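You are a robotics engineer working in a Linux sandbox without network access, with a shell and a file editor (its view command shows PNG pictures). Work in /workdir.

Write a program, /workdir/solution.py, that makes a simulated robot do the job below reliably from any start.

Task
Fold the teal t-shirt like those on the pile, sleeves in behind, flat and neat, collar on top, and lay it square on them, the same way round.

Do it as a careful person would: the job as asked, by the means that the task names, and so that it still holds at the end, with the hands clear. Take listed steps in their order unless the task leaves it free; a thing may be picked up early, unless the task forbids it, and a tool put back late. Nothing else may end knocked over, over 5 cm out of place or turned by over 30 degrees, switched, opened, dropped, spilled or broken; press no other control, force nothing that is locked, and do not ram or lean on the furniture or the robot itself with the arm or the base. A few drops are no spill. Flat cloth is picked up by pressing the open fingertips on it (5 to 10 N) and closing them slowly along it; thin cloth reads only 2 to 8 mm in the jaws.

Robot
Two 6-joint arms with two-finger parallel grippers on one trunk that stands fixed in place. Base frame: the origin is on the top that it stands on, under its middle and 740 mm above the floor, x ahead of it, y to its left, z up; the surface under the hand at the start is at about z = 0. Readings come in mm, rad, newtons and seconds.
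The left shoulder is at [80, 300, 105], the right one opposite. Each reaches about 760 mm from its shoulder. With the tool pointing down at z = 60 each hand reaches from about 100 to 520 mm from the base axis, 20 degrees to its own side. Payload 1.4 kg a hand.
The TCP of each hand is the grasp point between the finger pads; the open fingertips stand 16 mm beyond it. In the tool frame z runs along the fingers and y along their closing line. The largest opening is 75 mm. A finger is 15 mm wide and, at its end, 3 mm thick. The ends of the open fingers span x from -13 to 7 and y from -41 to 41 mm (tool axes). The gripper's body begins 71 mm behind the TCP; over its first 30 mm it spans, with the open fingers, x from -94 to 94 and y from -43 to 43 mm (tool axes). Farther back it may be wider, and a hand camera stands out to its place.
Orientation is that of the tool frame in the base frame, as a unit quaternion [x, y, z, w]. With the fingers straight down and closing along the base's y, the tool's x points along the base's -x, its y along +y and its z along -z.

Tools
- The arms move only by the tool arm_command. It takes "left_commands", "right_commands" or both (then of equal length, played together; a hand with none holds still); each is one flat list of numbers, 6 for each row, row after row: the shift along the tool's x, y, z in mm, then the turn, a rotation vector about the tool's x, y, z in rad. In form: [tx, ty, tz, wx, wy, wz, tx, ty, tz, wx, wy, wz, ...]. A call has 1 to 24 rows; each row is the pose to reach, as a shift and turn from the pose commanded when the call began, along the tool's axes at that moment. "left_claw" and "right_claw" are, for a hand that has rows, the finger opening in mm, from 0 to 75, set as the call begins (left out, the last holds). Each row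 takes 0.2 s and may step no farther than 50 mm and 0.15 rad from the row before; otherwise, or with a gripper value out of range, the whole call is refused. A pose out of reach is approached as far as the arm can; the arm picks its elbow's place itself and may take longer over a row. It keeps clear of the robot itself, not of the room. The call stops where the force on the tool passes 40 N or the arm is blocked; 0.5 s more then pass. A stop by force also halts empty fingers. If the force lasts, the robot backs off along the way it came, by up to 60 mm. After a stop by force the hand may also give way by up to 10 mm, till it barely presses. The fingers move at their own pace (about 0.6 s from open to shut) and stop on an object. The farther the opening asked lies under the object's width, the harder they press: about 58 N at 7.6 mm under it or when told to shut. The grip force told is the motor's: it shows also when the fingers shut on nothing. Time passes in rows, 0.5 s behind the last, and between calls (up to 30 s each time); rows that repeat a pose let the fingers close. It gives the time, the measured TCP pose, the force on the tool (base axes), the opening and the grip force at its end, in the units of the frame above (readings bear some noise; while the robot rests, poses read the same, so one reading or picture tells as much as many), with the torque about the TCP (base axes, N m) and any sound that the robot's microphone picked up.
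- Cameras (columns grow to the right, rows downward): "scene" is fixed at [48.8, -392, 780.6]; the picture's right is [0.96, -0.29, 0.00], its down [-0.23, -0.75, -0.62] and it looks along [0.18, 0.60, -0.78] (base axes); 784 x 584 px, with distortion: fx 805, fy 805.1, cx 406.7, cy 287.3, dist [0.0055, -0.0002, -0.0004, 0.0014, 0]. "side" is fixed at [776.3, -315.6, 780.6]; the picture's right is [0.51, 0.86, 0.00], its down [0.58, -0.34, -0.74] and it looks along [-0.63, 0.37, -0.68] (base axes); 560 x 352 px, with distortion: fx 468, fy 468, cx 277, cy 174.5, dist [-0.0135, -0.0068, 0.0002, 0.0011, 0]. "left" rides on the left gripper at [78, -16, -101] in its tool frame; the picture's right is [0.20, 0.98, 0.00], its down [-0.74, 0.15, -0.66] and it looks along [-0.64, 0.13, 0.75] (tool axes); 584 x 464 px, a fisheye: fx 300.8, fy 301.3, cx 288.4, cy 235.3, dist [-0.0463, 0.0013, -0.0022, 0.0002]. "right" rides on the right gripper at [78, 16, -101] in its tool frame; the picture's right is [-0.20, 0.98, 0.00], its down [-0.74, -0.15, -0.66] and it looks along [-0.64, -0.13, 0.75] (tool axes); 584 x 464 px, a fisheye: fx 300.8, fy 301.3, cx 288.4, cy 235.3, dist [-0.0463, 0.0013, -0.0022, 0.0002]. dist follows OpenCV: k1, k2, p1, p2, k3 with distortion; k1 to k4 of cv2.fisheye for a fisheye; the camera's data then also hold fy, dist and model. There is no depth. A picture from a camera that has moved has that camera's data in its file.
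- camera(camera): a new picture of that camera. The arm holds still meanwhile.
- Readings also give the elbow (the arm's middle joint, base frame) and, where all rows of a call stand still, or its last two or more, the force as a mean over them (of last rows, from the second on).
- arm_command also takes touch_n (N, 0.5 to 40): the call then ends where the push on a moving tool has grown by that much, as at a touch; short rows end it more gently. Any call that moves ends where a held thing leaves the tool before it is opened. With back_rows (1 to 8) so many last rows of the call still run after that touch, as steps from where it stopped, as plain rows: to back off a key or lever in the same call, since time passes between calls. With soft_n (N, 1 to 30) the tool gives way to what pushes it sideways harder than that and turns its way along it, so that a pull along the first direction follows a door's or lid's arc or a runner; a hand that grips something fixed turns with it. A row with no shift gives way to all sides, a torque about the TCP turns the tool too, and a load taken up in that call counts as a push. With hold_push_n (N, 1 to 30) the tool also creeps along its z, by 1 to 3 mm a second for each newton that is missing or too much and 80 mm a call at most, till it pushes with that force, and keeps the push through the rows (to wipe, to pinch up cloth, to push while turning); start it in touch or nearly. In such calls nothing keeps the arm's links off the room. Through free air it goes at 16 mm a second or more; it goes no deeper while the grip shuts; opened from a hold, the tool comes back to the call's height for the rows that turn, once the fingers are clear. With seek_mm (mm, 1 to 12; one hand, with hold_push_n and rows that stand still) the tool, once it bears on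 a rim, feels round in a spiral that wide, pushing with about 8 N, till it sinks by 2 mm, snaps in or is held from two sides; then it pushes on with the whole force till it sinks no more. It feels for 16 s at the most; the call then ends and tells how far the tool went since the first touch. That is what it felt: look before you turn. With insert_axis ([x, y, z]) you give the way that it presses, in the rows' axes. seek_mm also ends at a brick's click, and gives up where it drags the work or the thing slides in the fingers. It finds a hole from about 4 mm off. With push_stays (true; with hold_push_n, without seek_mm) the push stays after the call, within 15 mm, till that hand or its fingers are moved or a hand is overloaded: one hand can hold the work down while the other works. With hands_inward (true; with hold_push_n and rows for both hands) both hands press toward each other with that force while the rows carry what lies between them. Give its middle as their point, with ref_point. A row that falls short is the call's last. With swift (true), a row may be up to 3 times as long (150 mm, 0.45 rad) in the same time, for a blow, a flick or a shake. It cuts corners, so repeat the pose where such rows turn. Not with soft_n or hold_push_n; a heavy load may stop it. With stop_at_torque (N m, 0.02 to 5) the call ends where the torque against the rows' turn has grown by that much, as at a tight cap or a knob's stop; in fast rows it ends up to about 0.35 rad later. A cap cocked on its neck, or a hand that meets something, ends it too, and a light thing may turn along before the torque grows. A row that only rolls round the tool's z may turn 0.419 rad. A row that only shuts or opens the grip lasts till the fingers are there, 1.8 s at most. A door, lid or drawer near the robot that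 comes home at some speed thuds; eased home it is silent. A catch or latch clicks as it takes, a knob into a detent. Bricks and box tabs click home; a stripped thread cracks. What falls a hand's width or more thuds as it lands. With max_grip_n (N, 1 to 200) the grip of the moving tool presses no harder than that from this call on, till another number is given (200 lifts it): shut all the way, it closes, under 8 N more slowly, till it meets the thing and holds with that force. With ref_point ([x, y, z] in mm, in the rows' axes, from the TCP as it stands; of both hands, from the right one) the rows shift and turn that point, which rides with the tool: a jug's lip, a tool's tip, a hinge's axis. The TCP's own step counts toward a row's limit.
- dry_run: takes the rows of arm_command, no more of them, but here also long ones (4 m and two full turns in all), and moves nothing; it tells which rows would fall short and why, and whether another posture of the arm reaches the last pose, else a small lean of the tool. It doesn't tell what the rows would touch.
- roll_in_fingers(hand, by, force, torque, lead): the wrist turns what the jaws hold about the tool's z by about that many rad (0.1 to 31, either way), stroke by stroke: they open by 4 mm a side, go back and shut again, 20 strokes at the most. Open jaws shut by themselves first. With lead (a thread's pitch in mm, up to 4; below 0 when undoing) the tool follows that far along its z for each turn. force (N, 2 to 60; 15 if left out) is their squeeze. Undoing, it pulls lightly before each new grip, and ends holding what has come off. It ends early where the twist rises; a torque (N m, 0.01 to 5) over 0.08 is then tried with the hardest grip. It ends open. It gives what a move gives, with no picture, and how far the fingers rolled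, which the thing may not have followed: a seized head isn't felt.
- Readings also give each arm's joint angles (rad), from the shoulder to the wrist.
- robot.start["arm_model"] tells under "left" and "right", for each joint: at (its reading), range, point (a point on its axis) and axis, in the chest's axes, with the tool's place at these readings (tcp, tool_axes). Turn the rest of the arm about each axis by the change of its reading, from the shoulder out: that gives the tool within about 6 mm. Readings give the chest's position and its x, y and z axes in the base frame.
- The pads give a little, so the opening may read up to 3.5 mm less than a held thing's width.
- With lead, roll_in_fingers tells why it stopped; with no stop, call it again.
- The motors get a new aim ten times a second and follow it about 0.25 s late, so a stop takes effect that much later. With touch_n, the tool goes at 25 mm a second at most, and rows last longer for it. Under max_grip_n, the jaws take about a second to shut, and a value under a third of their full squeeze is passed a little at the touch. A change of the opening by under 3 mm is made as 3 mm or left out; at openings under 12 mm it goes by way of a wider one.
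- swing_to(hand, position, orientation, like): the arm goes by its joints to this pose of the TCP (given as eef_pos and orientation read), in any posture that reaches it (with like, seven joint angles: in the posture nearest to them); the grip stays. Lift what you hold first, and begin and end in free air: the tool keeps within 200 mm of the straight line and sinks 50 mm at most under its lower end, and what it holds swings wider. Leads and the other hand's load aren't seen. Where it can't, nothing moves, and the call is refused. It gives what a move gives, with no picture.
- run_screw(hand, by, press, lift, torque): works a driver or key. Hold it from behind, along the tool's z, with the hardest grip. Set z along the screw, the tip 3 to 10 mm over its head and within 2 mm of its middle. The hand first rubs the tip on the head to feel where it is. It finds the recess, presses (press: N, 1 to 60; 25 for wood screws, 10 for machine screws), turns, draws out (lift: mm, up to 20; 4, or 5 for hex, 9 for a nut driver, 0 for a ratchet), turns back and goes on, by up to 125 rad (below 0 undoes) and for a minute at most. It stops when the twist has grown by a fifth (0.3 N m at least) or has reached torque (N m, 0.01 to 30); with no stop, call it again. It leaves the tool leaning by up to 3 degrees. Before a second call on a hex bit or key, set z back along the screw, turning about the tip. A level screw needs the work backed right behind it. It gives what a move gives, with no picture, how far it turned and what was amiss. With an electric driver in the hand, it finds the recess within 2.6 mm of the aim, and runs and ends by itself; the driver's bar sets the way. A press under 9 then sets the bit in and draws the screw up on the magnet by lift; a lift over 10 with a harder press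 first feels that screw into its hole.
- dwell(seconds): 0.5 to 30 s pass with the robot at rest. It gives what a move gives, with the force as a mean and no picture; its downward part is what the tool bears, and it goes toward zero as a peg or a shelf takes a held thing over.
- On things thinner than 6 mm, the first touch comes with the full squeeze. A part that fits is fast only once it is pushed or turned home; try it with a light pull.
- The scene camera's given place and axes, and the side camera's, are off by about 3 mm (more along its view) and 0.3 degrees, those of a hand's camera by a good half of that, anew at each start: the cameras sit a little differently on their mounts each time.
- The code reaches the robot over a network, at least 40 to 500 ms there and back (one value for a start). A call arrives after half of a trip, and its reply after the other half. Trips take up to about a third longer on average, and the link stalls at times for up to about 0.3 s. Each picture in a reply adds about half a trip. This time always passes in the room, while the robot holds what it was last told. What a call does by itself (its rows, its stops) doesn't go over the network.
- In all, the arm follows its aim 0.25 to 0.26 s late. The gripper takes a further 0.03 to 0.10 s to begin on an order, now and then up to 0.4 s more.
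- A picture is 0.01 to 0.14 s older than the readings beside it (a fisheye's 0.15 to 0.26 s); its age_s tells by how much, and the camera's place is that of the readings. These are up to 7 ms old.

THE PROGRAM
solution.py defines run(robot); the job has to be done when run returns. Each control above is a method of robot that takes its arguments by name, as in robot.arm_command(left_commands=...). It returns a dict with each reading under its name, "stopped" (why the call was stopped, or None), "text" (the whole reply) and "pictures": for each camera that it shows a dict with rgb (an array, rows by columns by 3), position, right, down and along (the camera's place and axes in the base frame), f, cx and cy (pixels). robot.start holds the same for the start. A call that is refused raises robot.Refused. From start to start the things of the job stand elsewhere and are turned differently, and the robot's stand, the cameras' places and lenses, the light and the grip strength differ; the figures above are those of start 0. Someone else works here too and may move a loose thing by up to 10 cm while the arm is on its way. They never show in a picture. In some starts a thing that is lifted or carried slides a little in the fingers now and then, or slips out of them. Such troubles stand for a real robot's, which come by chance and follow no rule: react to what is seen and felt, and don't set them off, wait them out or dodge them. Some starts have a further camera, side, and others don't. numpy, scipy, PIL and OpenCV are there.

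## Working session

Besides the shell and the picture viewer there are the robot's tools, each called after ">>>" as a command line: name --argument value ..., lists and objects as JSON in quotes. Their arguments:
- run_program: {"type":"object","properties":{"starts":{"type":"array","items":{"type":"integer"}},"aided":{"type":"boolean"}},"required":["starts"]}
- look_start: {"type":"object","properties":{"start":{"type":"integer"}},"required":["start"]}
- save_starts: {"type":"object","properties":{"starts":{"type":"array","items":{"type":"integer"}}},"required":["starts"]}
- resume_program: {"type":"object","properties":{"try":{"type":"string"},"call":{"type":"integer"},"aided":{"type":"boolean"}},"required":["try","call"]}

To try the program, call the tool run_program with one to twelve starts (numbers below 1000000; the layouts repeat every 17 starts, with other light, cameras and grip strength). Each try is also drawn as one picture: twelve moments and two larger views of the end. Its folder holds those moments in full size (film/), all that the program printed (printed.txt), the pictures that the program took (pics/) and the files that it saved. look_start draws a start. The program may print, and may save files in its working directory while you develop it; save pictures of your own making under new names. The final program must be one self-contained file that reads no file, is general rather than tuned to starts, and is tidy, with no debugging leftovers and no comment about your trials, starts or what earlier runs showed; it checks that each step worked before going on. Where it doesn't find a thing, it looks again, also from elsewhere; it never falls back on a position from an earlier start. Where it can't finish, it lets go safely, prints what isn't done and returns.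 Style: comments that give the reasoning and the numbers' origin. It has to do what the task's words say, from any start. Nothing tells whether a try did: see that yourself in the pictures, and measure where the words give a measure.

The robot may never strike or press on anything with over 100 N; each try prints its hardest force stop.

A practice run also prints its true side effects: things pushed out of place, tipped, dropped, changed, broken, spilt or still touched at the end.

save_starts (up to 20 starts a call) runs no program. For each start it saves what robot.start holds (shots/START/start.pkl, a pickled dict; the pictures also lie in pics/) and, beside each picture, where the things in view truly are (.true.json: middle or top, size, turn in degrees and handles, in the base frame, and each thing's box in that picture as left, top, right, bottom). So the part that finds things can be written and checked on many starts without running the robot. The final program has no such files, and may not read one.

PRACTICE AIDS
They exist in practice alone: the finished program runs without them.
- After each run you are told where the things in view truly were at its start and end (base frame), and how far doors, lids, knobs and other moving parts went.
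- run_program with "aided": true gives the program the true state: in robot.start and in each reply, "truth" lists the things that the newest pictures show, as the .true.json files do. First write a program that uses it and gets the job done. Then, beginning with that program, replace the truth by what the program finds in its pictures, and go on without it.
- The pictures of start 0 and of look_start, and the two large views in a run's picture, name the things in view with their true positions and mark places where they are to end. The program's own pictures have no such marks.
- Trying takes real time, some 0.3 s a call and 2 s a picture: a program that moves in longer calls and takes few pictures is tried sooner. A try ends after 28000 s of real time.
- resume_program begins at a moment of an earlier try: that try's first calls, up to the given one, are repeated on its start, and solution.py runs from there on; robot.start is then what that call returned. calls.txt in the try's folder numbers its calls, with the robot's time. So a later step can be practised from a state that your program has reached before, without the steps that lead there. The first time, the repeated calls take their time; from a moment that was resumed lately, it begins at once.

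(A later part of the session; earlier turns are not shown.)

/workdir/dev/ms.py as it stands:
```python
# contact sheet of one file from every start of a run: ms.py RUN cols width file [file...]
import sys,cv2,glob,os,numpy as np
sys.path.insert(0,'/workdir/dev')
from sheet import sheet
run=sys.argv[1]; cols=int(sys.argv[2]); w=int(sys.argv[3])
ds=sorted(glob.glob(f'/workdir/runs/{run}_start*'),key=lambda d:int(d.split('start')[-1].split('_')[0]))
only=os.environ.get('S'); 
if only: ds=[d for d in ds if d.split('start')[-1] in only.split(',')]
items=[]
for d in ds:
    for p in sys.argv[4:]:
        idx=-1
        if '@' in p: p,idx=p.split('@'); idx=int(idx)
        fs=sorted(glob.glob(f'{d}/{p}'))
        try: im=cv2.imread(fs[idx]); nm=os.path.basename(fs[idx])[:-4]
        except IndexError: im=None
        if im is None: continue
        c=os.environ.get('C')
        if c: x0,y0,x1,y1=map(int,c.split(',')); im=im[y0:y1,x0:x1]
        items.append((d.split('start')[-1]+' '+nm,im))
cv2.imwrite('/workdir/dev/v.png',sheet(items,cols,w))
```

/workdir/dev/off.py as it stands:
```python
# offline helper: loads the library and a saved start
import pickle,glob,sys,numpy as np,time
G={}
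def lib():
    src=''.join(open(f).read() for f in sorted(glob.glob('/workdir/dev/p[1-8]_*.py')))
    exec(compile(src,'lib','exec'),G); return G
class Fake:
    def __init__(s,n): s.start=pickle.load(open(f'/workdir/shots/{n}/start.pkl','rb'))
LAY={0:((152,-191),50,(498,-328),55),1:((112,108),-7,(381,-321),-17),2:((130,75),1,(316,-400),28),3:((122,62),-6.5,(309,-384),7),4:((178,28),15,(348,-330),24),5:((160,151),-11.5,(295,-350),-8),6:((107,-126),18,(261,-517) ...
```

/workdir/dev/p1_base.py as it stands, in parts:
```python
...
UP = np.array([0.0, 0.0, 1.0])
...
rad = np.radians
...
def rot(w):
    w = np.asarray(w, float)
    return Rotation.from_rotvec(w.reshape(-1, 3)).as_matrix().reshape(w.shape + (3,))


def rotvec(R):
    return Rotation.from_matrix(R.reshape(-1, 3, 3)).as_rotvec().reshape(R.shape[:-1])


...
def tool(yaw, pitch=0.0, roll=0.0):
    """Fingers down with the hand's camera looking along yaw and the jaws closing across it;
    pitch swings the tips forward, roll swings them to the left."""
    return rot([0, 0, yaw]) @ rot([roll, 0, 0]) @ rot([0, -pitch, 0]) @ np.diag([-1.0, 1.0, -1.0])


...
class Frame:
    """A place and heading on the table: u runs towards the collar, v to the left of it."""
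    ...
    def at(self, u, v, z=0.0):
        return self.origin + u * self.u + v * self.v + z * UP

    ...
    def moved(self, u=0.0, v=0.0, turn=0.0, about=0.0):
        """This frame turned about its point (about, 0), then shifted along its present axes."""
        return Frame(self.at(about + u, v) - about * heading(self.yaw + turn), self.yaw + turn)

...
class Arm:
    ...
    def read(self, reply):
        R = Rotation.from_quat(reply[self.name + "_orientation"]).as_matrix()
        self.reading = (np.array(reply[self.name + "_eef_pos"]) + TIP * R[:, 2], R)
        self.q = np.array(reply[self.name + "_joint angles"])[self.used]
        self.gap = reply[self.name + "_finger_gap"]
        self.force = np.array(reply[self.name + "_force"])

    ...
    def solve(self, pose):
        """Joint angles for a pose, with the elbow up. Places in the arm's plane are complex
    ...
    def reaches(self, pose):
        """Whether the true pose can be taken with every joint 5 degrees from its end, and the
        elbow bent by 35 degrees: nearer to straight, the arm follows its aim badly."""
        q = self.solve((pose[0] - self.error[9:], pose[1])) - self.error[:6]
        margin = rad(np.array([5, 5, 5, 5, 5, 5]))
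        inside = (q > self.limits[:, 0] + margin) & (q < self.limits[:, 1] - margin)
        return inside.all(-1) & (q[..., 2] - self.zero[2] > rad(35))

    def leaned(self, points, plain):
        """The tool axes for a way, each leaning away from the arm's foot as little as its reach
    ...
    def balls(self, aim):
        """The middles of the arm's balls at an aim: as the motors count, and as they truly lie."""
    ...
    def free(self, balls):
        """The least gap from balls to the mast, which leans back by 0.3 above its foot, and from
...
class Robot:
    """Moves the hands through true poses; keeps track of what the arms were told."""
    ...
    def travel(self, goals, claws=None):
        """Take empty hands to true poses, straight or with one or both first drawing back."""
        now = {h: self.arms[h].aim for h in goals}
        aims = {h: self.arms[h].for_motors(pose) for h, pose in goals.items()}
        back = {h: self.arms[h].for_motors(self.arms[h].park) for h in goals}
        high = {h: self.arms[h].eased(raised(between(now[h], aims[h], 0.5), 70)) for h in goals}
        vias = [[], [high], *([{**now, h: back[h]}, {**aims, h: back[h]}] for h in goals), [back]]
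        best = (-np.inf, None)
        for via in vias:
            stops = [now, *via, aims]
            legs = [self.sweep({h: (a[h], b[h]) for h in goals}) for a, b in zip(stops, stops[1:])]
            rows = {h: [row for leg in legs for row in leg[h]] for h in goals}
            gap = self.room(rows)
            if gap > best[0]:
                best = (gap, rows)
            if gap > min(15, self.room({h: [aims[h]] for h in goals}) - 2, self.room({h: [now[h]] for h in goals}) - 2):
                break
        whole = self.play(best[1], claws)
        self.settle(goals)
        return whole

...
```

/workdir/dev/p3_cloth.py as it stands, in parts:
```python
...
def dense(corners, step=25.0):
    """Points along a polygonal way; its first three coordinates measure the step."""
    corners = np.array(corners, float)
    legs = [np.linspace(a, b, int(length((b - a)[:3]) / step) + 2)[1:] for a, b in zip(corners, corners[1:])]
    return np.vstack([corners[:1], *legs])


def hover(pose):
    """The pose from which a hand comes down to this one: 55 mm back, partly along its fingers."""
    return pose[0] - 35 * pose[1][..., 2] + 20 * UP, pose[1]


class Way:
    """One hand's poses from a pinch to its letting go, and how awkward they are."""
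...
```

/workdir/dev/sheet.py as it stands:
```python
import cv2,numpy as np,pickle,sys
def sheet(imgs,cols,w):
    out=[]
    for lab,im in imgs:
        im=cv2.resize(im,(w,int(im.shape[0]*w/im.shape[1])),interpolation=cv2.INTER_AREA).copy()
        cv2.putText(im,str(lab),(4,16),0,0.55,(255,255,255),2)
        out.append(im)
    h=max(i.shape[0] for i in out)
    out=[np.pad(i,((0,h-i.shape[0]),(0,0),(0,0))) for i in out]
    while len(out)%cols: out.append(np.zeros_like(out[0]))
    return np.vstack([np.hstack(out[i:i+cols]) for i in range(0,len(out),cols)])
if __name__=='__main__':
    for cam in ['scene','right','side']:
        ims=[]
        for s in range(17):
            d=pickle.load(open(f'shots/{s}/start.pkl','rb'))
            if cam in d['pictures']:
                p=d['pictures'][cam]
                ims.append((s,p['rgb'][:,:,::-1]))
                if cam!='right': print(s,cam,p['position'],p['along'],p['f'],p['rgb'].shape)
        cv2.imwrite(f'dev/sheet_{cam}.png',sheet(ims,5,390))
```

```bash
cd /workdir; python3 dev/ms.py 017 8 240 a0.png a1.png half.png end.png
```

```text
(no output)
```

View /workdir/dev/v.png

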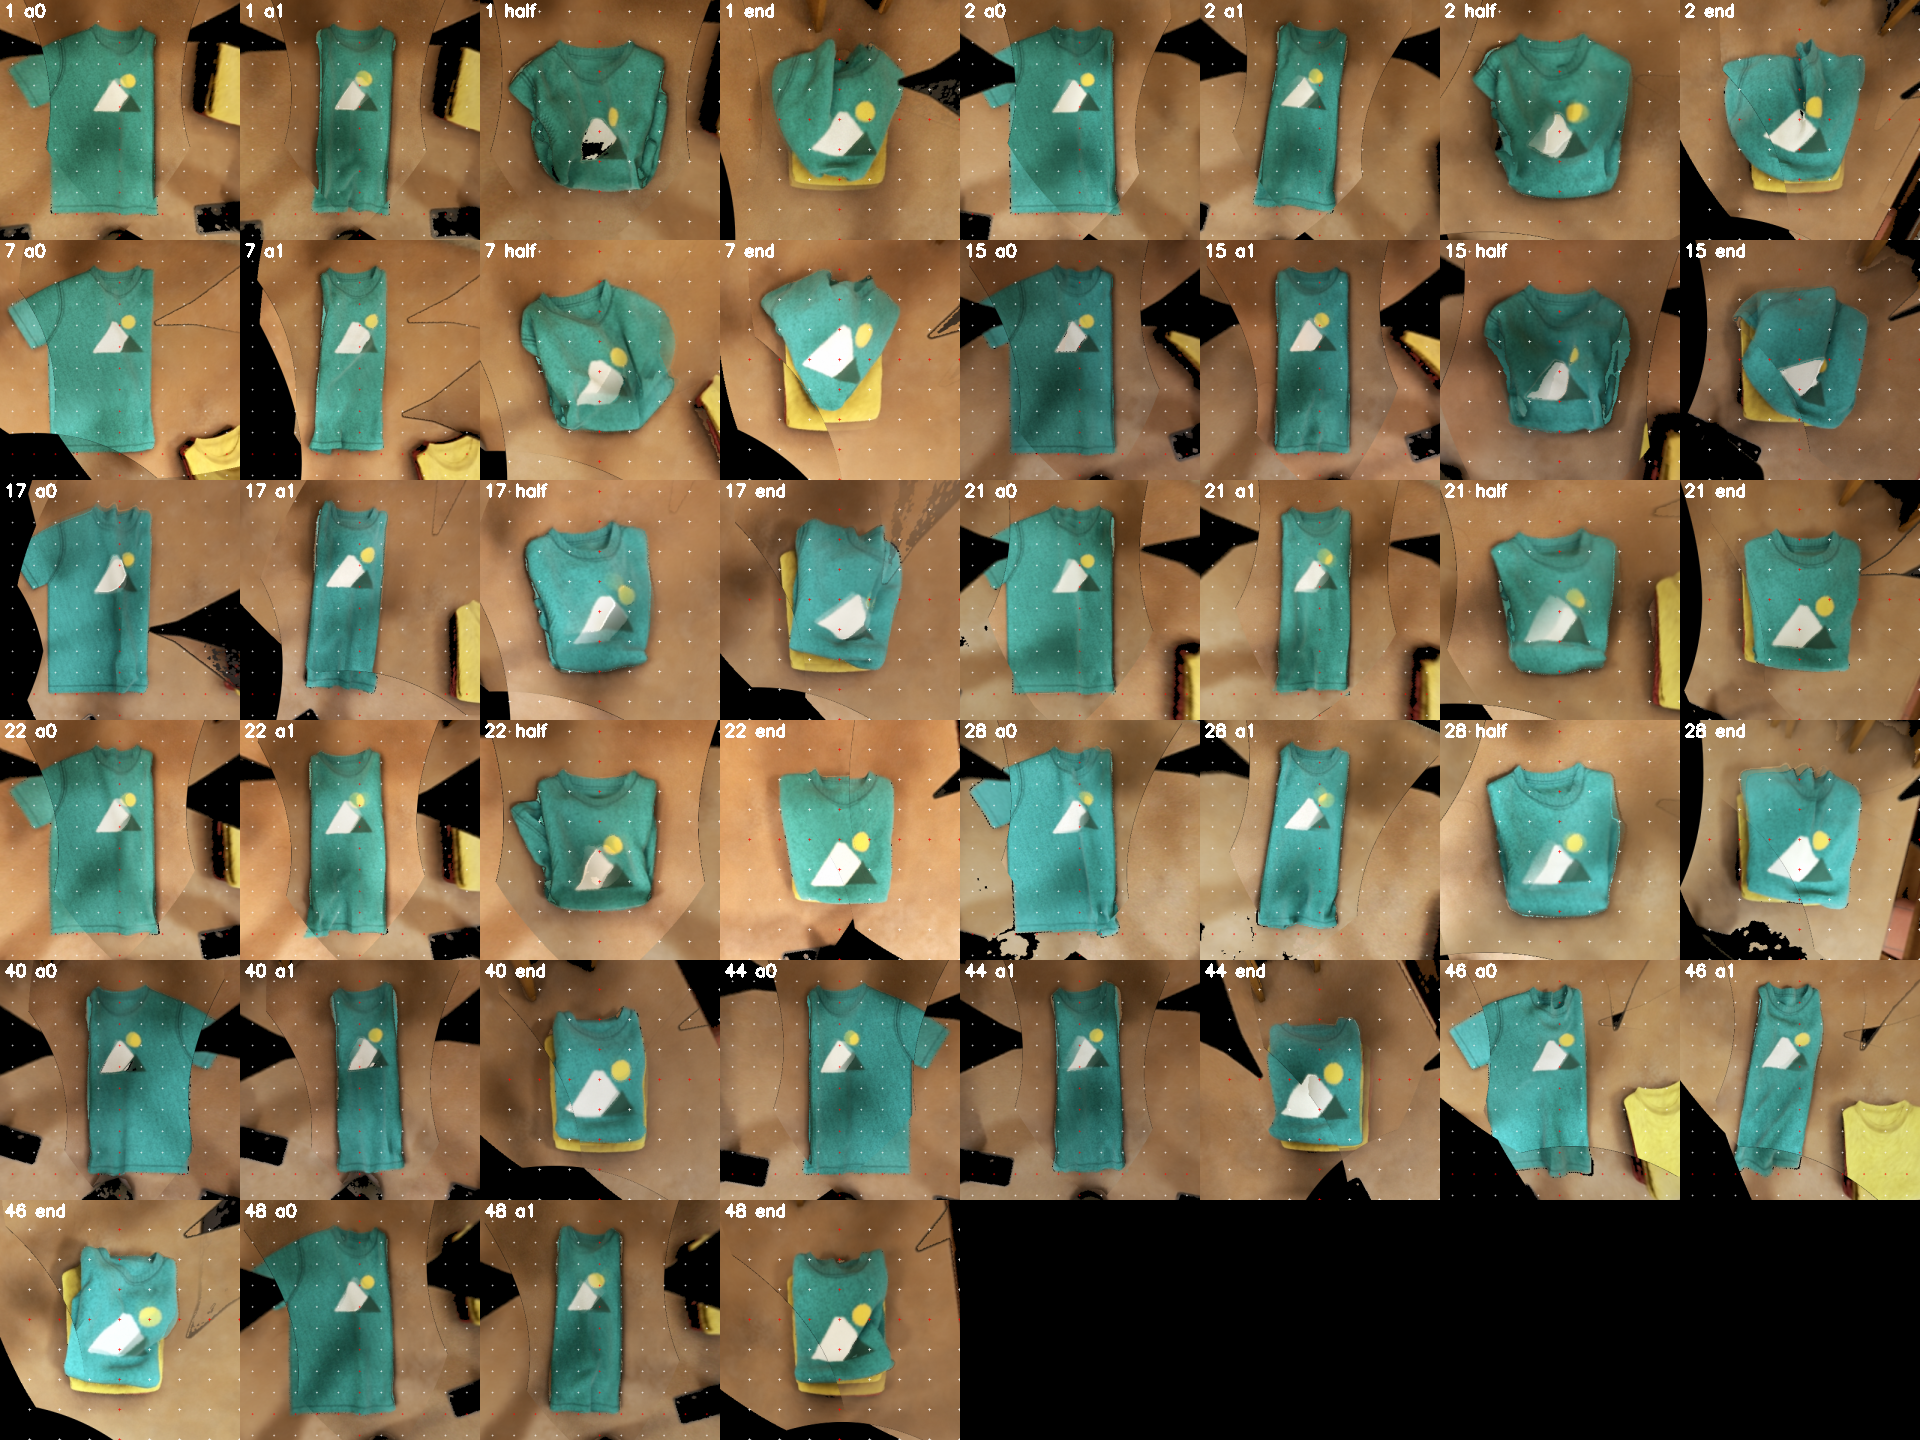

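```bash
cd /workdir; S=17,21,22,28,40,44,46,48 python3 dev/ms.py 017 4 470 end.png; for s in 17 21 22 28 40 44 46 48; do echo == $s; grep -vE "^side|^half|variant|^carry|^single" runs/017_start$s/log.txt | sed 's/np.float64//g; s/every row is in reach//; s/\.0\b//g' | cut -c1-170; done
```

```text
== 17
(150, -190, 49.7 deg) 6.2
 plan [('right', 1, [246, -206, 3], 50, 0), ('left', 11, [462, 50, 3], -130, 10)] 
   shut [('right', [-1, -1, 1], 4.3, (8)), ('left', [0, -2, -2], 3.5, (7.3))]
   down [('right', [1, 1, 2], 4.3), ('left', [-0, -0, 2], 3.5)] 23.3
  seen (172, -204, 50.8 deg) 0.9
   own   [[1, 163], [9, -10], [366, -28], [348, 248]] z [2, 2, 1, 3] neck [429   4] top 26 open 0.7
  edge ((-72.89591911892263), (-0.021654005874673286))
 plan [('right', 1, [139, -112, 3], 50, 0), ('left', 9, [352, 146, 3], -130, 0)] 
   shut [('right', [-1, -2, 2], 3.5, (9.3)), ('left', [-1, -1, -2], 3.5, (7))]
   down [('right', [1, 0, 2], 3.5), ('left', [3, -4, 1], 3.2)] 48.1
  seen (204, -238, 56.6 deg) 0.3
   own   [[19, 74], [19, 32], [373, -15], [369, -11]] z [2, 2, 1, 8] neck [439   9] top 29 open 0.5
  edges 110.1 -49.7 [-5.3 -4.7] (164, -211, 51.6 deg)
stage ((56.532901769148594), (215, -120, 50 deg))
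 plan [('left', 17, [243, -14, 5], -38, 28), ('right', 21, [337, -89, 5], 142, 20)] 
   shut [('left', [0, -4, 2], 5.1, (8.6)), ('right', [0, -1, 1], 6.2, (7.1))]
   own hang  [[238, 44], [235, -21], [231, -2], [258, 4]] z [63, 61, 47, 41] neck [279   6] top 254 open 0.1
   down [('left', [1, 2, 3], 5.1), ('right', [6, 7, 3], 6.2)] 81.9
   own half  [[333, 48], [361, -18], [376, 5], [405, 12]] z [13, 8, 3, 3] neck [438  16] top 38 open 0.3
   packet (100, -289, 55.6 deg) near 203 far 436 right -95 left 92 [ 0.2 -4.   7.6]
 plan [('right', 14, [229, -107, 10], -33, 12)] 
   shut [('right', [1, -1, -2], 6.8, (7.9))]
   own hang  [[117, -29], [93, -32], [108, -46], [124, -73]] z [119, 137, 120, 106] neck [ 156 -107] top 316 open 0.1
   down [('right', [4, 4, -1], 6.5)] 106.6
   own end [498, -328] [[64, -1], [31, -17], [60, -21], [106, -38]] z [51, 45, 44, 43] neck [120 -66] top 87 open 0.3
   packet (279, -572, 46.3 deg) near 227 far 447 right -87 left 88 [-4.7 -1.5  4.1]
RESULT [ 11.7 -11.5] -8.9 175.7 118.6
== 21
(178, 28, 15.4 deg) 6.5
 plan [('right', 4, [248, -39, 3], 16, 10), ('left', 46, [571, 52, 3], 16, 44)] 
   shut [('right', [-1, 0, 1], 4.4, (8.3)), ('left', [4, -6, 0], 3.6, (8))]
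   down [('right', [2, 2, 2], 4.2), ('left', [3, 0, 3], 3.6)] 26.2
  seen (213, -59, 25.4 deg) 1
   own   [[0, 163], [8, -4], [359, 7], [347, 251]] z [2, 2, 1, 3] neck [431   6] top 22 open 0.8
  edge ((-77.47172094054677), (-0.008561212853903667))
 plan [('right', 2, [222, 39, 3], 25, 0), ('left', 19, [525, 181, 3], 25, 20)] 
   shut [('right', [-1, -2, 1], 3.6, (8.7)), ('left', [-1, -3, -3], 4.2, (7))]
   down [('right', [3, -1, 3], 3.2), ('left', [2, -4, 1], 4)] 53
  seen (219, -67, 27.1 deg) 0.7
   own   [[5, 46], [10, 6], [354, 14], [363, -2]] z [2, 2, 1, 5] neck [428   4] top 26 open 0.5
  edges 89.9 -69.3 [-1.9 -0.6] (212, -53, 25.8 deg)
stage ((49.58862079542705), (215, -120, 24 deg))
 plan [('left', 19, [369, 89, 5], -64, 28), ('right', 18, [421, -18, 5], 116, 20)] 
   shut [('left', [5, -2, 0], 6.3, (8.2)), ('right', [-0, -2, -0], 6.5, (6.9))]
   own hang  [[215, 48], [210, -21], [206, 21], [238, -24]] z [52, 51, 60, 77] neck [248   9] top 257 open 0.1
   down [('left', [5, -2, 6], 6.1), ('right', [3, 1, 2], 6.3)] 87.1
   own half  [[372, 69], [369, -20], [358, 24], [382, -26]] z [3, 1, 1, 10] neck [424   3] top 40 open 0.3
   packet (31, -211, 26.2 deg) near 199 far 424 right -90 left 88 [-0.2 -4.8  7.9]
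 plan [('right', 10, [229, -117, 10], -63, 12)] 
   shut [('right', [2, 0, -4], 6.5, (8.2))]
   own hang  [[128, 0], [131, -22], [129, -9], [134, -50]] z [109, 118, 121, 132] neck [168 -35] top 312 open 0.1
   down [('right', [3, 1, -1], 6.3)] 111.8
   own end [348, -330] [[58, 25], [50, -7], [47, 13], [62, -38]] z [43, 47, 48, 57] neck [110 -12] top 80 open 0.3
   packet (45, -458, 21.8 deg) near 211 far 436 right -89 left 90 [-1.7 -6.1  7.2]
RESULT [-3.6 -5.8] -2.2 179.2 121.3
== 22
(163, 151, -11.5 deg) 6.4
 plan [('left', 5, [195, 59, 3], -11, 10), ('right', 39, [524, -6, 3], -11, 36)] 
   shut [('left', [1, -1, 3], 3.9, (10.5)), ('right', [2, 6, -2], 3.5, (7.6))]
   down [('left', [1, 5, 2], 3.9), ('right', [3, 3, -1], 3.1)] 24.4
cut short: None ['right hand out of reach, approached as far as the arm can: row 12 (row 12: joint 4 at its end (1 is at the shoulder); short by 6 mm and 0.017 rad)']
  seen (129, -11, -10.7 deg) 1
   own   [[-2, 153], [6, -13], [372, -6], [344, 246]] z [11, 2, 1, 3] neck [428   4] top 20 open 0.8
  edge ((-78.6985739963137), (0.007367436515231976))
 plan [('left', 3, [194, 62, 3], -11, 0), ('right', 32, [523, -2, 3], -11, 36)] 
   shut [('left', [-1, 1, 1], 3.5, (7.5)), ('right', [2, 4, -2], 3.9, (7))]
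   down [('left', [1, -4, 0], 3.1), ('right', [-1, -1, 1], 3.9)] 49.1
cut short: None ['right hand out of reach, approached as far as the arm can: row 12 (row 12: joint 4 at its end (1 is at the shoulder); short by 8 mm and 0.017 rad)']
  seen (134, -34, -10.4 deg) 0.4
   own   [[-4, 85], [1, 8], [363, 24], [335, -7]] z [2, 2, 1, 5] neck [422  30] top 26 open 0.5
  edges 113.3 -55.4 [-0.7  3.1] (138, -10, -9.2 deg)
stage ((55.55957439222657), (215, 0, 0 deg))
 plan [('left', 15, [349, 21, 5], -99, 20), ('right', 23, [328, -106, 5], 81, 28)] 
   shut [('left', [3, -1, 0], 4.7, (6.7)), ('right', [2, -2, -2], 6.6, (6.8))]
   own hang  [[229, 94], [220, -20], [202, 10], [237, -38]] z [49, 48, 78, 108] neck [250   6] top 261 open 0.1
   down [('left', [8, -3, 3], 4.7), ('right', [6, 2, 1], 6.6)] 88.6
cut short: None ['right hand out of reach, approached as far as the arm can: row 13 (row 13: joint 4 at its end (1 is at the shoulder); short by 11 mm and 0.07 rad)']
   own half  [[368, 142], [390, -37], [363, 10], [359, -48]] z [12, 4, 6, 21] neck [422  -1] top 36 open 0.3
   packet (10, 2, 1.4 deg) near 202 far 426 right -101 left 105 [-2.3 -4.7 13.8]
 plan [('right', 12, [232, 5, 10], 94, 12)] 
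   shut [('right', [-4, -1, -9], 3.9, (4))]
   own hang  [[62, 40], [140, -20], [129, 12], [148, -44]] z [72, 89, 126, 134] neck [168  -1] top 300 open 0.1
   down [('right', [7, 2, 1], 3.5)] 113
   own end [295, -350] [[60, 64], [91, -17], [52, 21], [68, -40]] z [52, 48, 53, 61] neck [117  -7] top 89 open 0.3
   packet (-32, -316, -5.8 deg) near 224 far 437 right -90 left 90 [-3.7 -4.   6.8]
RESULT [8.7 0.6] 2.3 180.2 121.4
== 28
(160, -1, 16.7 deg) 6.6
 plan [('right', 2, [232, -67, 3], 17, 0), ('left', 41, [552, 32, 3], 17, 44)] 
   shut [('right', [0, -2, -0], 4, (6.1)), ('left', [2, -6, -4], 4, (7.1))]
   down [('right', [4, 1, 0], 4), ('left', [1, 1, 3], 4)] 28.4
  seen (168, -13, 15.3 deg) 0.9
   own   [[-1, 157], [20, -36], [353, 4], [342, 253]] z [2, 2, 1, 1] neck [428   3] top 26 open 0.8
  edge ((-79.69225985521884), (0.034956640894041706))
 plan [('right', 2, [194, 82, 3], 15, 0), ('left', 18, [517, 168, 3], 15, 20)] 
   shut [('right', [0, 1, 1], 3.6, (7.6)), ('left', [-4, -3, -5], 4, (5.9))]
   down [('right', [-0, -4, 2], 3.6), ('left', [-1, -2, -5], 4)] 54.8
  seen (186, -66, 23 deg) 0.3
   own   [[11, 85], [28, 22], [354, 22], [354, -24]] z [2, 2, 1, 5] neck [435  11] top 25 open 0.5
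  edges 117.8 -51.2 [-8.5 -5.5] (164, -10, 16 deg)
stage ((46.68066780893827), (215, -80, 24 deg))
 plan [('left', 13, [341, 108, 5], -74, 20), ('right', 18, [377, -16, 5], 106, 20)] 
   shut [('left', [-0, 1, -3], 5, (8)), ('right', [1, -0, 0], 6.5, (7.5))]
   own hang  [[224, 57], [231, -54], [209, -3], [248, -25]] z [56, 59, 60, 66] neck [253   9] top 259 open 0.1
   down [('left', [1, 1, 2], 5), ('right', [5, 3, 2], 6.1)] 90.9
   own half  [[377, 68], [372, -79], [373, -2], [394, -22]] z [2, 4, 1, 9] neck [431  12] top 35 open 0.3
   packet (36, -180, 27.7 deg) near 193 far 433 right -99 left 98 [-1.4 -4.9  5.7]
 plan [('right', 11, [224, -81, 10], -62, 12)] 
   shut [('right', [-3, -4, -5], 4, (7.3))]
   own hang  [[140, 5], [115, -41], [117, -16], [125, -58]] z [75, 105, 98, 108] neck [162 -50] top 302 open 0.1
   down [('right', [4, 0, 1], 3.6)] 122.3
   own end [299, -408] [[88, 31], [34, -56], [70, 5], [93, -37]] z [54, 45, 43, 45] neck [125 -27] top 86 open 0.3
   packet (-23, -471, 10 deg) near 224 far 444 right -90 left 91 [-4.9 -4.   7.4]
RESULT [ 8.9 -6.4] -4 181.3 128.2
== 40
(104, -124, 18 deg) 7.9
 plan [('right', 8, [127, -32, 3], 17, 10), ('left', 14, [447, 67, 3], 17, 10)] 
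   shut [('right', [1, 1, 5], 4.6, (8.6)), ('left', [-2, -4, -1], 4.6, (6.2))]
   down [('right', [2, -1, 6], 4.6), ('left', [1, -8, 1], 4.2)] 28.1
  seen (65, 3, 17.7 deg) 1
   own   [[6, 2], [2, -166], [347, -259], [371, -19]] z [2, 2, 3, 1] neck [433  -9] top 22 open 0.7
  edge ((69.30461095237574), (-0.003572329702490311))
 plan [('right', 3, [137, -58, 3], 18, 0), ('left', 11, [455, 47, 3], 18, 20)] 
   shut [('right', [-1, 1, 3], 4.2, (9.8)), ('left', [-1, -2, 1], 3.8, (7.2))]
   down [('right', [1, 5, 3], 4.2), ('left', [-3, 3, 1], 3.8)] 55.9
  seen (55, 20, 15.2 deg) 0.4
   own   [[9, -17], [12, -30], [371, -1], [373, -38]] z [2, 4, 5, 1] neck [434 -11] top 26 open 0.4
  edges 51 -94.3 [0.4 1. ] (62, -3, 15.9 deg)
 plan [('right', 13, [257, 52, 5], 106, 0)] 
   shut [('right', [0, -2, 3], 8.4, (9.2))]
   own hang  [[131, 10], [110, -14], [139, 19], [123, -43]] z [93, 105, 136, 128] neck [154 -15] top 305 open 0.1
   down [('right', [10, -6, 4], 8.4)] 86
   own end [261, -517] [[79, 27], [54, -6], [63, 28], [52, -31]] z [46, 50, 61, 47] neck [120   0] top 88 open 0.2
   packet (-37, -377, -25.3 deg) near 221 far 432 right -76 left 75 [-0.4  0.7  1.1]
RESULT [ 6.1 -1. ] 1.2 151.2 99.2
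== 44
(111, -15, 11.4 deg) 7.5
 plan [('right', 3, [144, 73, 3], 11, 0), ('left', 16, [473, 136, 3], 11, 20)] 
   shut [('right', [-1, 1, 2], 4.2, (8.9)), ('left', [-1, -0, -1], 3.9, (7.5))]
   down [('right', [1, -4, 3], 4.2), ('left', [1, -3, -0], 3.9)] 26.6
  seen (103, 34, 11.5 deg) 1
   own   [[0, 1], [-2, -169], [344, -255], [364, -17]] z [2, 2, 2, 1] neck [429  -4] top 19 open 0.7
  edge ((67.14366470979589), (-0.0007132168038009514))
 plan [('right', 4, [168, -34, 3], 12, 0), ('left', 18, [495, 36, 3], 12, 28)] 
   shut [('right', [1, 0, 1], 3, (6.8)), ('left', [1, -1, -0], 4.2, (7.8))]
   down [('right', [1, 3, 4], 3), ('left', [-1, 5, 1], 4.2)] 53
  seen (98, 42, 10.7 deg) 0.5
   own   [[-1, -10], [2, -35], [365, 9], [362, -37]] z [2, 2, 5, 1] neck [426  -8] top 28 open 0.4
  edges 55.3 -95.9 [0.5 1.5] (103, 19, 11.6 deg)
 plan [('right', 17, [302, 60, 5], 102, 10)] 
   shut [('right', [1, 1, 2], 8.1, (7.9))]
   own hang  [[128, 16], [99, 13], [136, 37], [126, -34]] z [91, 103, 144, 124] neck [156  12] top 303 open 0.1
   down [('right', [10, -4, 1], 7.8)] 81.4
cut short: None ['right hand out of reach, approached as far as the arm can: row 6 (row 6: joint 4 at its end (1 is at the shoulder); short by 10 mm and 0.087 rad)']
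   own end [287, -400] [[81, 22], [50, -1], [52, 38], [53, -43]] z [46, 50, 67, 55] neck [118   4] top 85 open 0.2
   packet (1, -238, -28.3 deg) near 224 far 425 right -78 left 76 [-5.7  2.9  2.3]
RESULT [9.5 5.5] 0.2 154.4 89.4
== 46
(152, -200, 56.4 deg) 7.3
 plan [('right', 1, [247, -203, 3], 57, 0), ('left', 6, [429, 78, 3], 57, 0)] 
   shut [('right', [-1, 1, 1], 3.7, (6.8)), ('left', [-2, 4, -7], 4, (4.6))]
   down [('right', [-0, 2, 2], 3.5), ('left', [-3, 1, 1], 4)] 24.9
  seen (167, -217, 55.1 deg) 0.8
   own   [[4, 155], [8, 2], [364, 53], [350, 256]] z [2, 4, 1, 2] neck [426  20] top 25 open 0.7
  edge ((-62.97661712463936), (0.031207622225453188))
 plan [('right', 24, [130, -130, 3], 54, 20), ('left', 7, [325, 142, 3], -126, 0)] 
   shut [('right', [-3, -3, 5], 3.7, (8.9)), ('left', [-1, -1, -5], 4.2, (3.6))]
   down [('right', [2, 1, 4], 3.7), ('left', [2, -1, -0], 4)] 51.2
  seen (234, -250, 64.9 deg) 0.2
   own   [[12, 97], [35, 77], [366, 64], [348, -33]] z [3, 2, 5, 1] neck [436  22] top 29 open 0.4
  edges 122.3 -50.4 [-10.4  -0.8] (182, -225, 59.2 deg)
 plan [('right', 13, [286, -50, 5], -31, 0)] 
   shut [('right', [2, 2, 2], 7.3, (8))]
   own hang  [[107, -30], [103, -36], [125, -6], [90, -77]] z [91, 125, 118, 146] neck [126 -81] top 318 open 0.1
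   down [('right', [2, 4, 1], 7)] 79.1
   own end [421, -280] [[70, 13], [33, -12], [63, 37], [37, -54]] z [47, 55, 60, 43] neck [119 -30] top 85 open 0.2
   packet (261, -567, 59.9 deg) near 215 far 437 right -80 left 84 [ 0.  -4.8 -4.8]
RESULT [ 0.2 -4.2] -9.7 164.2 86.1
== 48
(173, 164, -20 deg) 6.7
 plan [('left', 3, [193, 71, 3], -19, 0), ('right', 49, [509, -39, 3], -9, 28)] 
   shut [('left', [-2, -1, 2], 3.5, (9.3)), ('right', [2, 5, 2], 3.5, (8.1))]
   down [('left', [3, 5, 2], 3.5), ('right', [4, 8, 4], 3.2)] 25
  seen (120, 10, -20.5 deg) 1
   own   [[2, 160], [4, -4], [369, -21], [346, 252]] z [11, 2, 1, 4] neck [431  12] top 21 open 0.7
  edge ((-73.97172004072218), (0.04288525925610804))
 plan [('left', 2, [195, 68, 3], -21, 0), ('right', 18, [507, -53, 3], -21, 28)] 
   shut [('left', [-0, -0, 2], 3.8, (9.4)), ('right', [1, 3, 2], 3.8, (6.9))]
   down [('left', [1, -3, 0], 3.8), ('right', [-1, 1, 5], 3.8)] 50.7
  seen (113, -17, -17.2 deg) 0.2
   own   [[4, 51], [4, 21], [367, -6], [363, 7]] z [2, 2, 1, 7] neck [426  18] top 34 open 0.4
  edges 105.1 -49 [-3.3  0.2] (123, 15, -18.7 deg)
 plan [('right', 12, [316, -50, 5], 71, 0)] 
   shut [('right', [-1, -1, -0], 7, (6.9))]
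   own hang  [[123, 8], [112, -2], [125, -23], [152, -38]] z [98, 90, 122, 141] neck [171   3] top 301 open 0.1
   down [('right', [7, -1, 2], 6.8)] 75.4
   own end [318, -377] [[76, 9], [77, -6], [59, -23], [48, -42]] z [48, 45, 58, 68] neck [104   3] top 88 open 0.2
   packet (-9, -337, -7.1 deg) near 215 far 432 right -78 left 78 [ 0.   0.9 -0.2]
RESULT [-0.  -1.1] 1.1 156.1 82.8
```

View /workdir/dev/v.png

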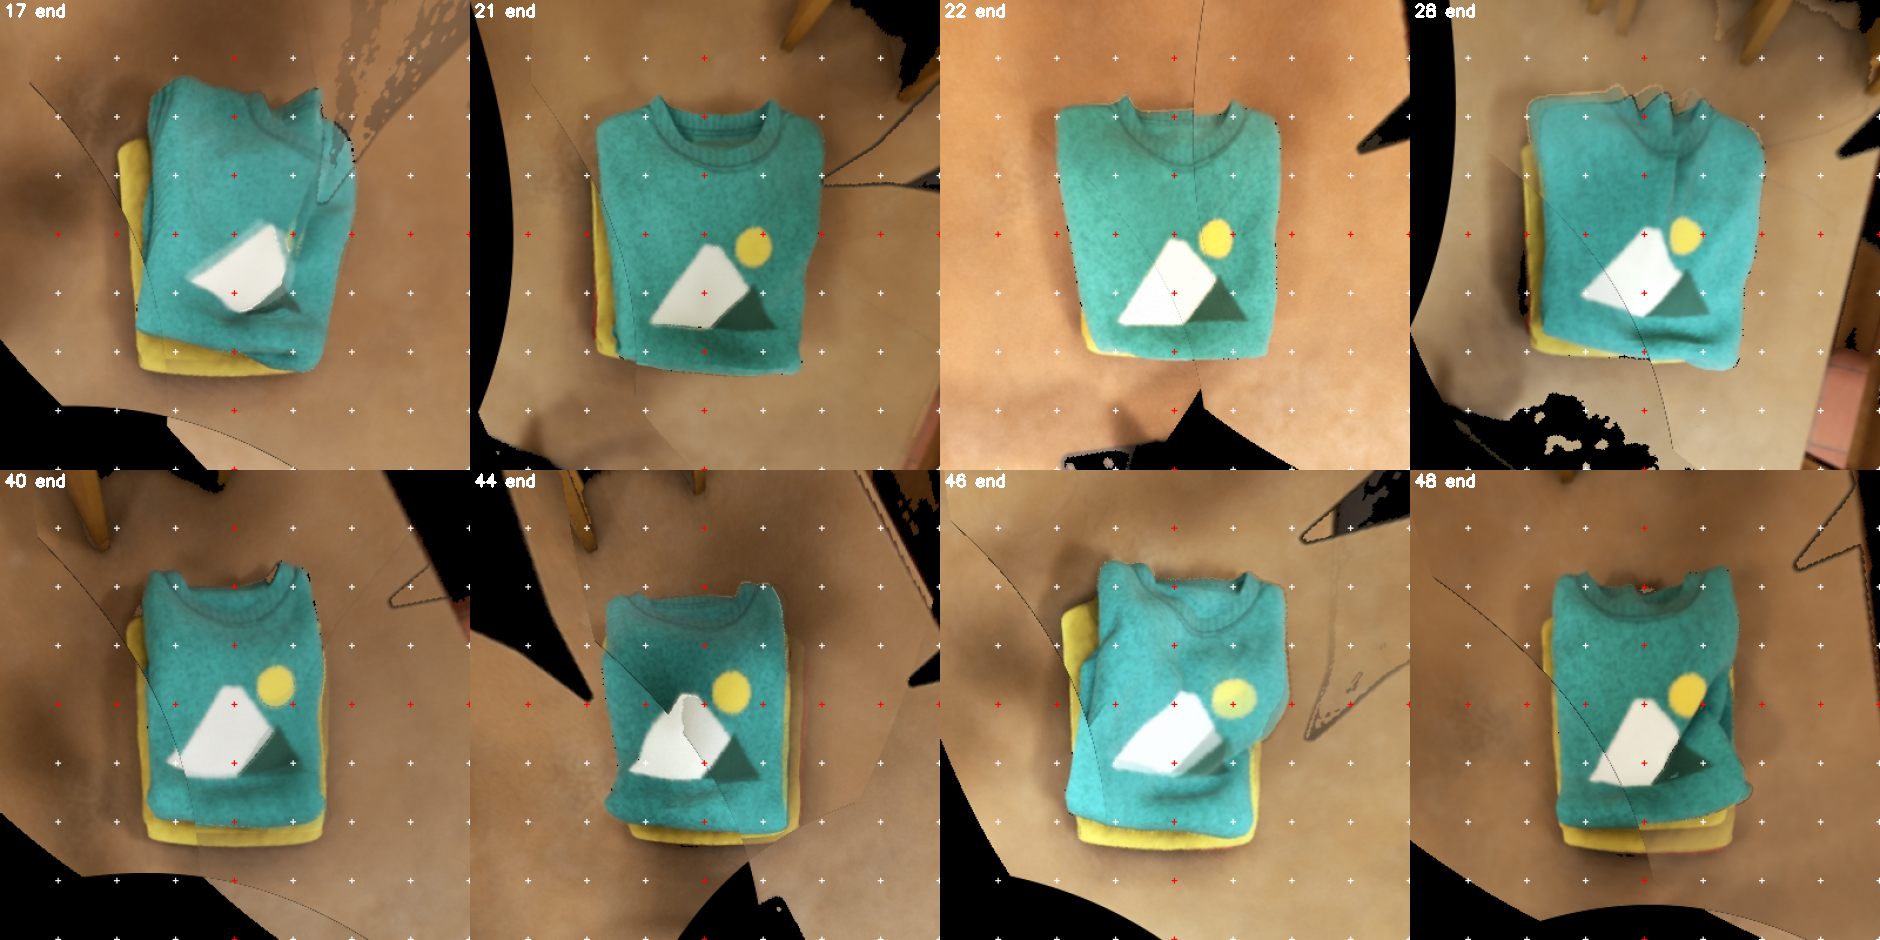

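```bash
cd /workdir/dev; python3 - <<'E'
s=open('p1_base.py').read()
s=s.replace("""        best = (-np.inf, None)
        for via in vias:
""","""        if not all(self.arms[h].reaches(high[h]) for h in goals):
            del vias[1]
        best = (-np.inf, None)
        for via in vias:
""")
open('p1_base.py','w').write(s)
s=open('p3_cloth.py').read()
s+='''

def carries(arm, pick, goal, floor, z=5.0, L=215, end=20, skews=(0, -8, 8, -16, 16, -24, 24, -32, 32), flat=40, low=20):
    """pick: frame at the pinch; goal: frame at the near edge's goal."""
    top = floor + L + 8
    keys = np.array([pick.at(0, 0, z), pick.at(0, 0, z + 25), pick.at(0, 0, L + 15), goal.at(L + 12, 0, top + 10),
                     goal.at(L + 8, 0, top - 20), goal.at(end + 20, 0, floor + low + 14), goal.at(end, 0, floor + low)])
    flip, pitch, skew = (a.ravel() for a in np.meshgrid([-90, 90], np.arange(-44, 45, 8.8), skews))
    roll, tilt = (a.ravel() for a in np.meshgrid(np.arange(-20, 61, 10), [0, -5, 5, -10, 10, -20, 20, -30, 30]))
    grips = np.array([tool(rad(a), rad(b)) for a, b in zip(flip, pitch)])
    leans = rot(-rad(roll)[:, None] * [0, 1, 0]) @ rot(rad(tilt)[:, None] * [1, 0, 0])
    first = rot((pick.yaw + rad(skew))[:, None] * UP)
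    axes = [first @ grips] * 2
    cost = np.where(arm.reaches((keys[0], axes[0])) & arm.reaches(hover((keys[0], axes[0]))), 1.5 * abs(skew) + pitch ** 2 / 100, np.inf)
    last = rot(goal.yaw * UP)
    for k, turn, price in ((2, first[:, None], tilt ** 2 / 60 + roll ** 2 / 400), (3, last, tilt ** 2 / 10 + roll ** 2 / 400),
                           (4, last, tilt ** 2 / 4 + roll ** 2 / 400), (6, last, tilt ** 2 / 4 + (roll - flat) ** 2 / 100)):
        tried = turn @ leans @ grips[:, None]
        good = arm.reaches((keys[k], tried)) & np.isfinite(cost)[:, None]
        if k == 6 and good.any():
            good[good] = arm.free(arm.balls((keys[k], tried[good]))) > 12
        price = np.where(good, price, np.inf)
        cost = cost + price.min(1)
        axes += [tried[np.arange(len(tried)), price.argmin(1)]] * (2 if k == 6 else 1)
    W = dense(np.c_[keys, np.arange(len(keys))], 30)
    for i in np.argsort(cost)[:min(25, np.isfinite(cost).sum())]:
        k = np.minimum(W[:, 3].astype(int), len(keys) - 2)
        A = np.array([a[i] for a in axes])
        plain = A[k] @ rot((W[:, 3] - k)[:, None] * rotvec(A[k].swapaxes(1, 2) @ A[k + 1]))
        R, lean, whole = arm.leaned(W[:, :3], plain)
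        points = np.vstack([W[:, :3], keys[-1] - 20 * R[-1, :, 2], keys[-1] - 45 * R[-1, :, 2] + 20 * UP])
        R = np.concatenate([R, R[-1:], R[-1:]])
        q = arm.solve((points, R))
        if whole and arm.reaches((points, R)).all() and abs(np.diff(q, axis=0)).max() < 0.6 and arm.free(arm.balls((points, R))).min() > 5:
            way = Way(arm, points, R, None, cost[i])
            way.info = dict(flip=flip[i], pitch=round(pitch[i]), skew=skew[i], lean=round(np.degrees(lean.max())),
                            rt=[(round(np.degrees(np.arctan2(M[0, 2], M[2, 2]))), round(np.degrees(np.arcsin(-M[1, 2])))) for M in
                                [(first[i] if j == 2 else last).T @ A[j] @ grips[i].T for j in (2, 3, 4, 6)]])
            yield way
'''
open('p3_cloth.py','w').write(s)
E
cat > t11.py <<'E'
from off import *
globals().update(lib())
S={0:(121,-165,50),1:(97,-11,-7),2:(135,-3,11),3:(117,22,-6.5),4:(201,-46,25),5:(128,-6,-11.5),6:(70,-12,18),7:(226,-108,57),8:(172,-35,12),9:(156,14,18),10:(108,-17,11.5),11:(160,0,17),12:(151,-200,56),13:(161,-45,40),14:(133,51,-20),15:(120,19,-19),16:(148,-17,-12)}
for n in range(17):
    bot=Robot(Fake(n)); A=bot.arms; L=LAY[n]; pile=Frame(L[2],rad(L[3])); f=Frame(S[n][:2],rad(S[n][2])); t=time.time()
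    w=next(carries(A['right'],f.moved(203),pile.moved(-114),42),None)
    print(n,S[n][2],L[3],w and (round(w.cost),{k:(int(v) if k!='rt' else v) for k,v in w.info.items()}),round(time.time()-t,2))
E
python3 t11.py
```

```text
0 50 55 (17, {'flip': -90, 'pitch': 9, 'skew': 0, 'lean': 0, 'rt': [(-20, 0), (-60, 0), (-50, 0), (-40, 0)]}) 0.25
1 -7 -17 (7, {'flip': 90, 'pitch': 9, 'skew': 0, 'lean': 0, 'rt': [(-20, 5), (-30, 0), (-30, 0), (-40, 0)]}) 0.33
2 11 28 (32, {'flip': -90, 'pitch': 0, 'skew': 16, 'lean': 0, 'rt': [(-20, 5), (-40, 0), (-30, 0), (-40, 0)]}) 0.17
3 -6.5 7 (48, {'flip': -90, 'pitch': -9, 'skew': 24, 'lean': 0, 'rt': [(-20, 5), (-40, 0), (-30, 0), (-20, 0)]}) 0.17
4 25 24 (9, {'flip': -90, 'pitch': -9, 'skew': 0, 'lean': 0, 'rt': [(-20, 5), (-40, 0), (-30, 0), (-30, 0)]}) 0.17
5 -11.5 -8 (11, {'flip': 90, 'pitch': 9, 'skew': 0, 'lean': 0, 'rt': [(-20, 5), (-30, 0), (-30, 0), (-20, 0)]}) 0.22
6 18 -26 (24, {'flip': -90, 'pitch': -18, 'skew': 8, 'lean': 6, 'rt': [(-10, 0), (-40, 0), (-40, 0), (-30, 0)]}) 0.22
7 57 74 (12, {'flip': -90, 'pitch': 18, 'skew': 0, 'lean': 0, 'rt': [(-30, 0), (-40, 0), (-30, 0), (-40, 0)]}) 0.2
8 12 22 (20, {'flip': -90, 'pitch': 0, 'skew': 8, 'lean': 0, 'rt': [(-20, 5), (-40, 0), (-30, 0), (-40, 0)]}) 0.2
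9 18 -10 (14, {'flip': -90, 'pitch': -26, 'skew': 0, 'lean': 0, 'rt': [(-10, 5), (-40, 0), (-30, 0), (-40, 0)]}) 0.21
10 11.5 -28 (8, {'flip': 90, 'pitch': 9, 'skew': 0, 'lean': 0, 'rt': [(-20, 5), (-30, 0), (-30, 0), (-30, 0)]}) 0.28
11 17 14 (26, {'flip': -90, 'pitch': -9, 'skew': 8, 'lean': 0, 'rt': [(-20, 0), (-40, 0), (-40, 0), (-20, 0)]}) 0.18
12 56 66 (10, {'flip': -90, 'pitch': 18, 'skew': 0, 'lean': 0, 'rt': [(-20, 0), (-40, 0), (-30, 0), (-40, 0)]}) 0.28
13 40 77 (51, {'flip': -90, 'pitch': 26, 'skew': 24, 'lean': 0, 'rt': [(-30, 0), (-40, 0), (-30, 0), (-40, 0)]}) 0.2
14 -20 -8 (11, {'flip': 90, 'pitch': 0, 'skew': 0, 'lean': 0, 'rt': [(-40, 10), (-30, 0), (-30, 0), (-30, 0)]}) 0.19
15 -19 25 None 0.22
16 -12 5 (44, {'flip': -90, 'pitch': 0, 'skew': 24, 'lean': 0, 'rt': [(-20, 5), (-40, 0), (-30, 0), (-40, 0)]}) 0.17
```

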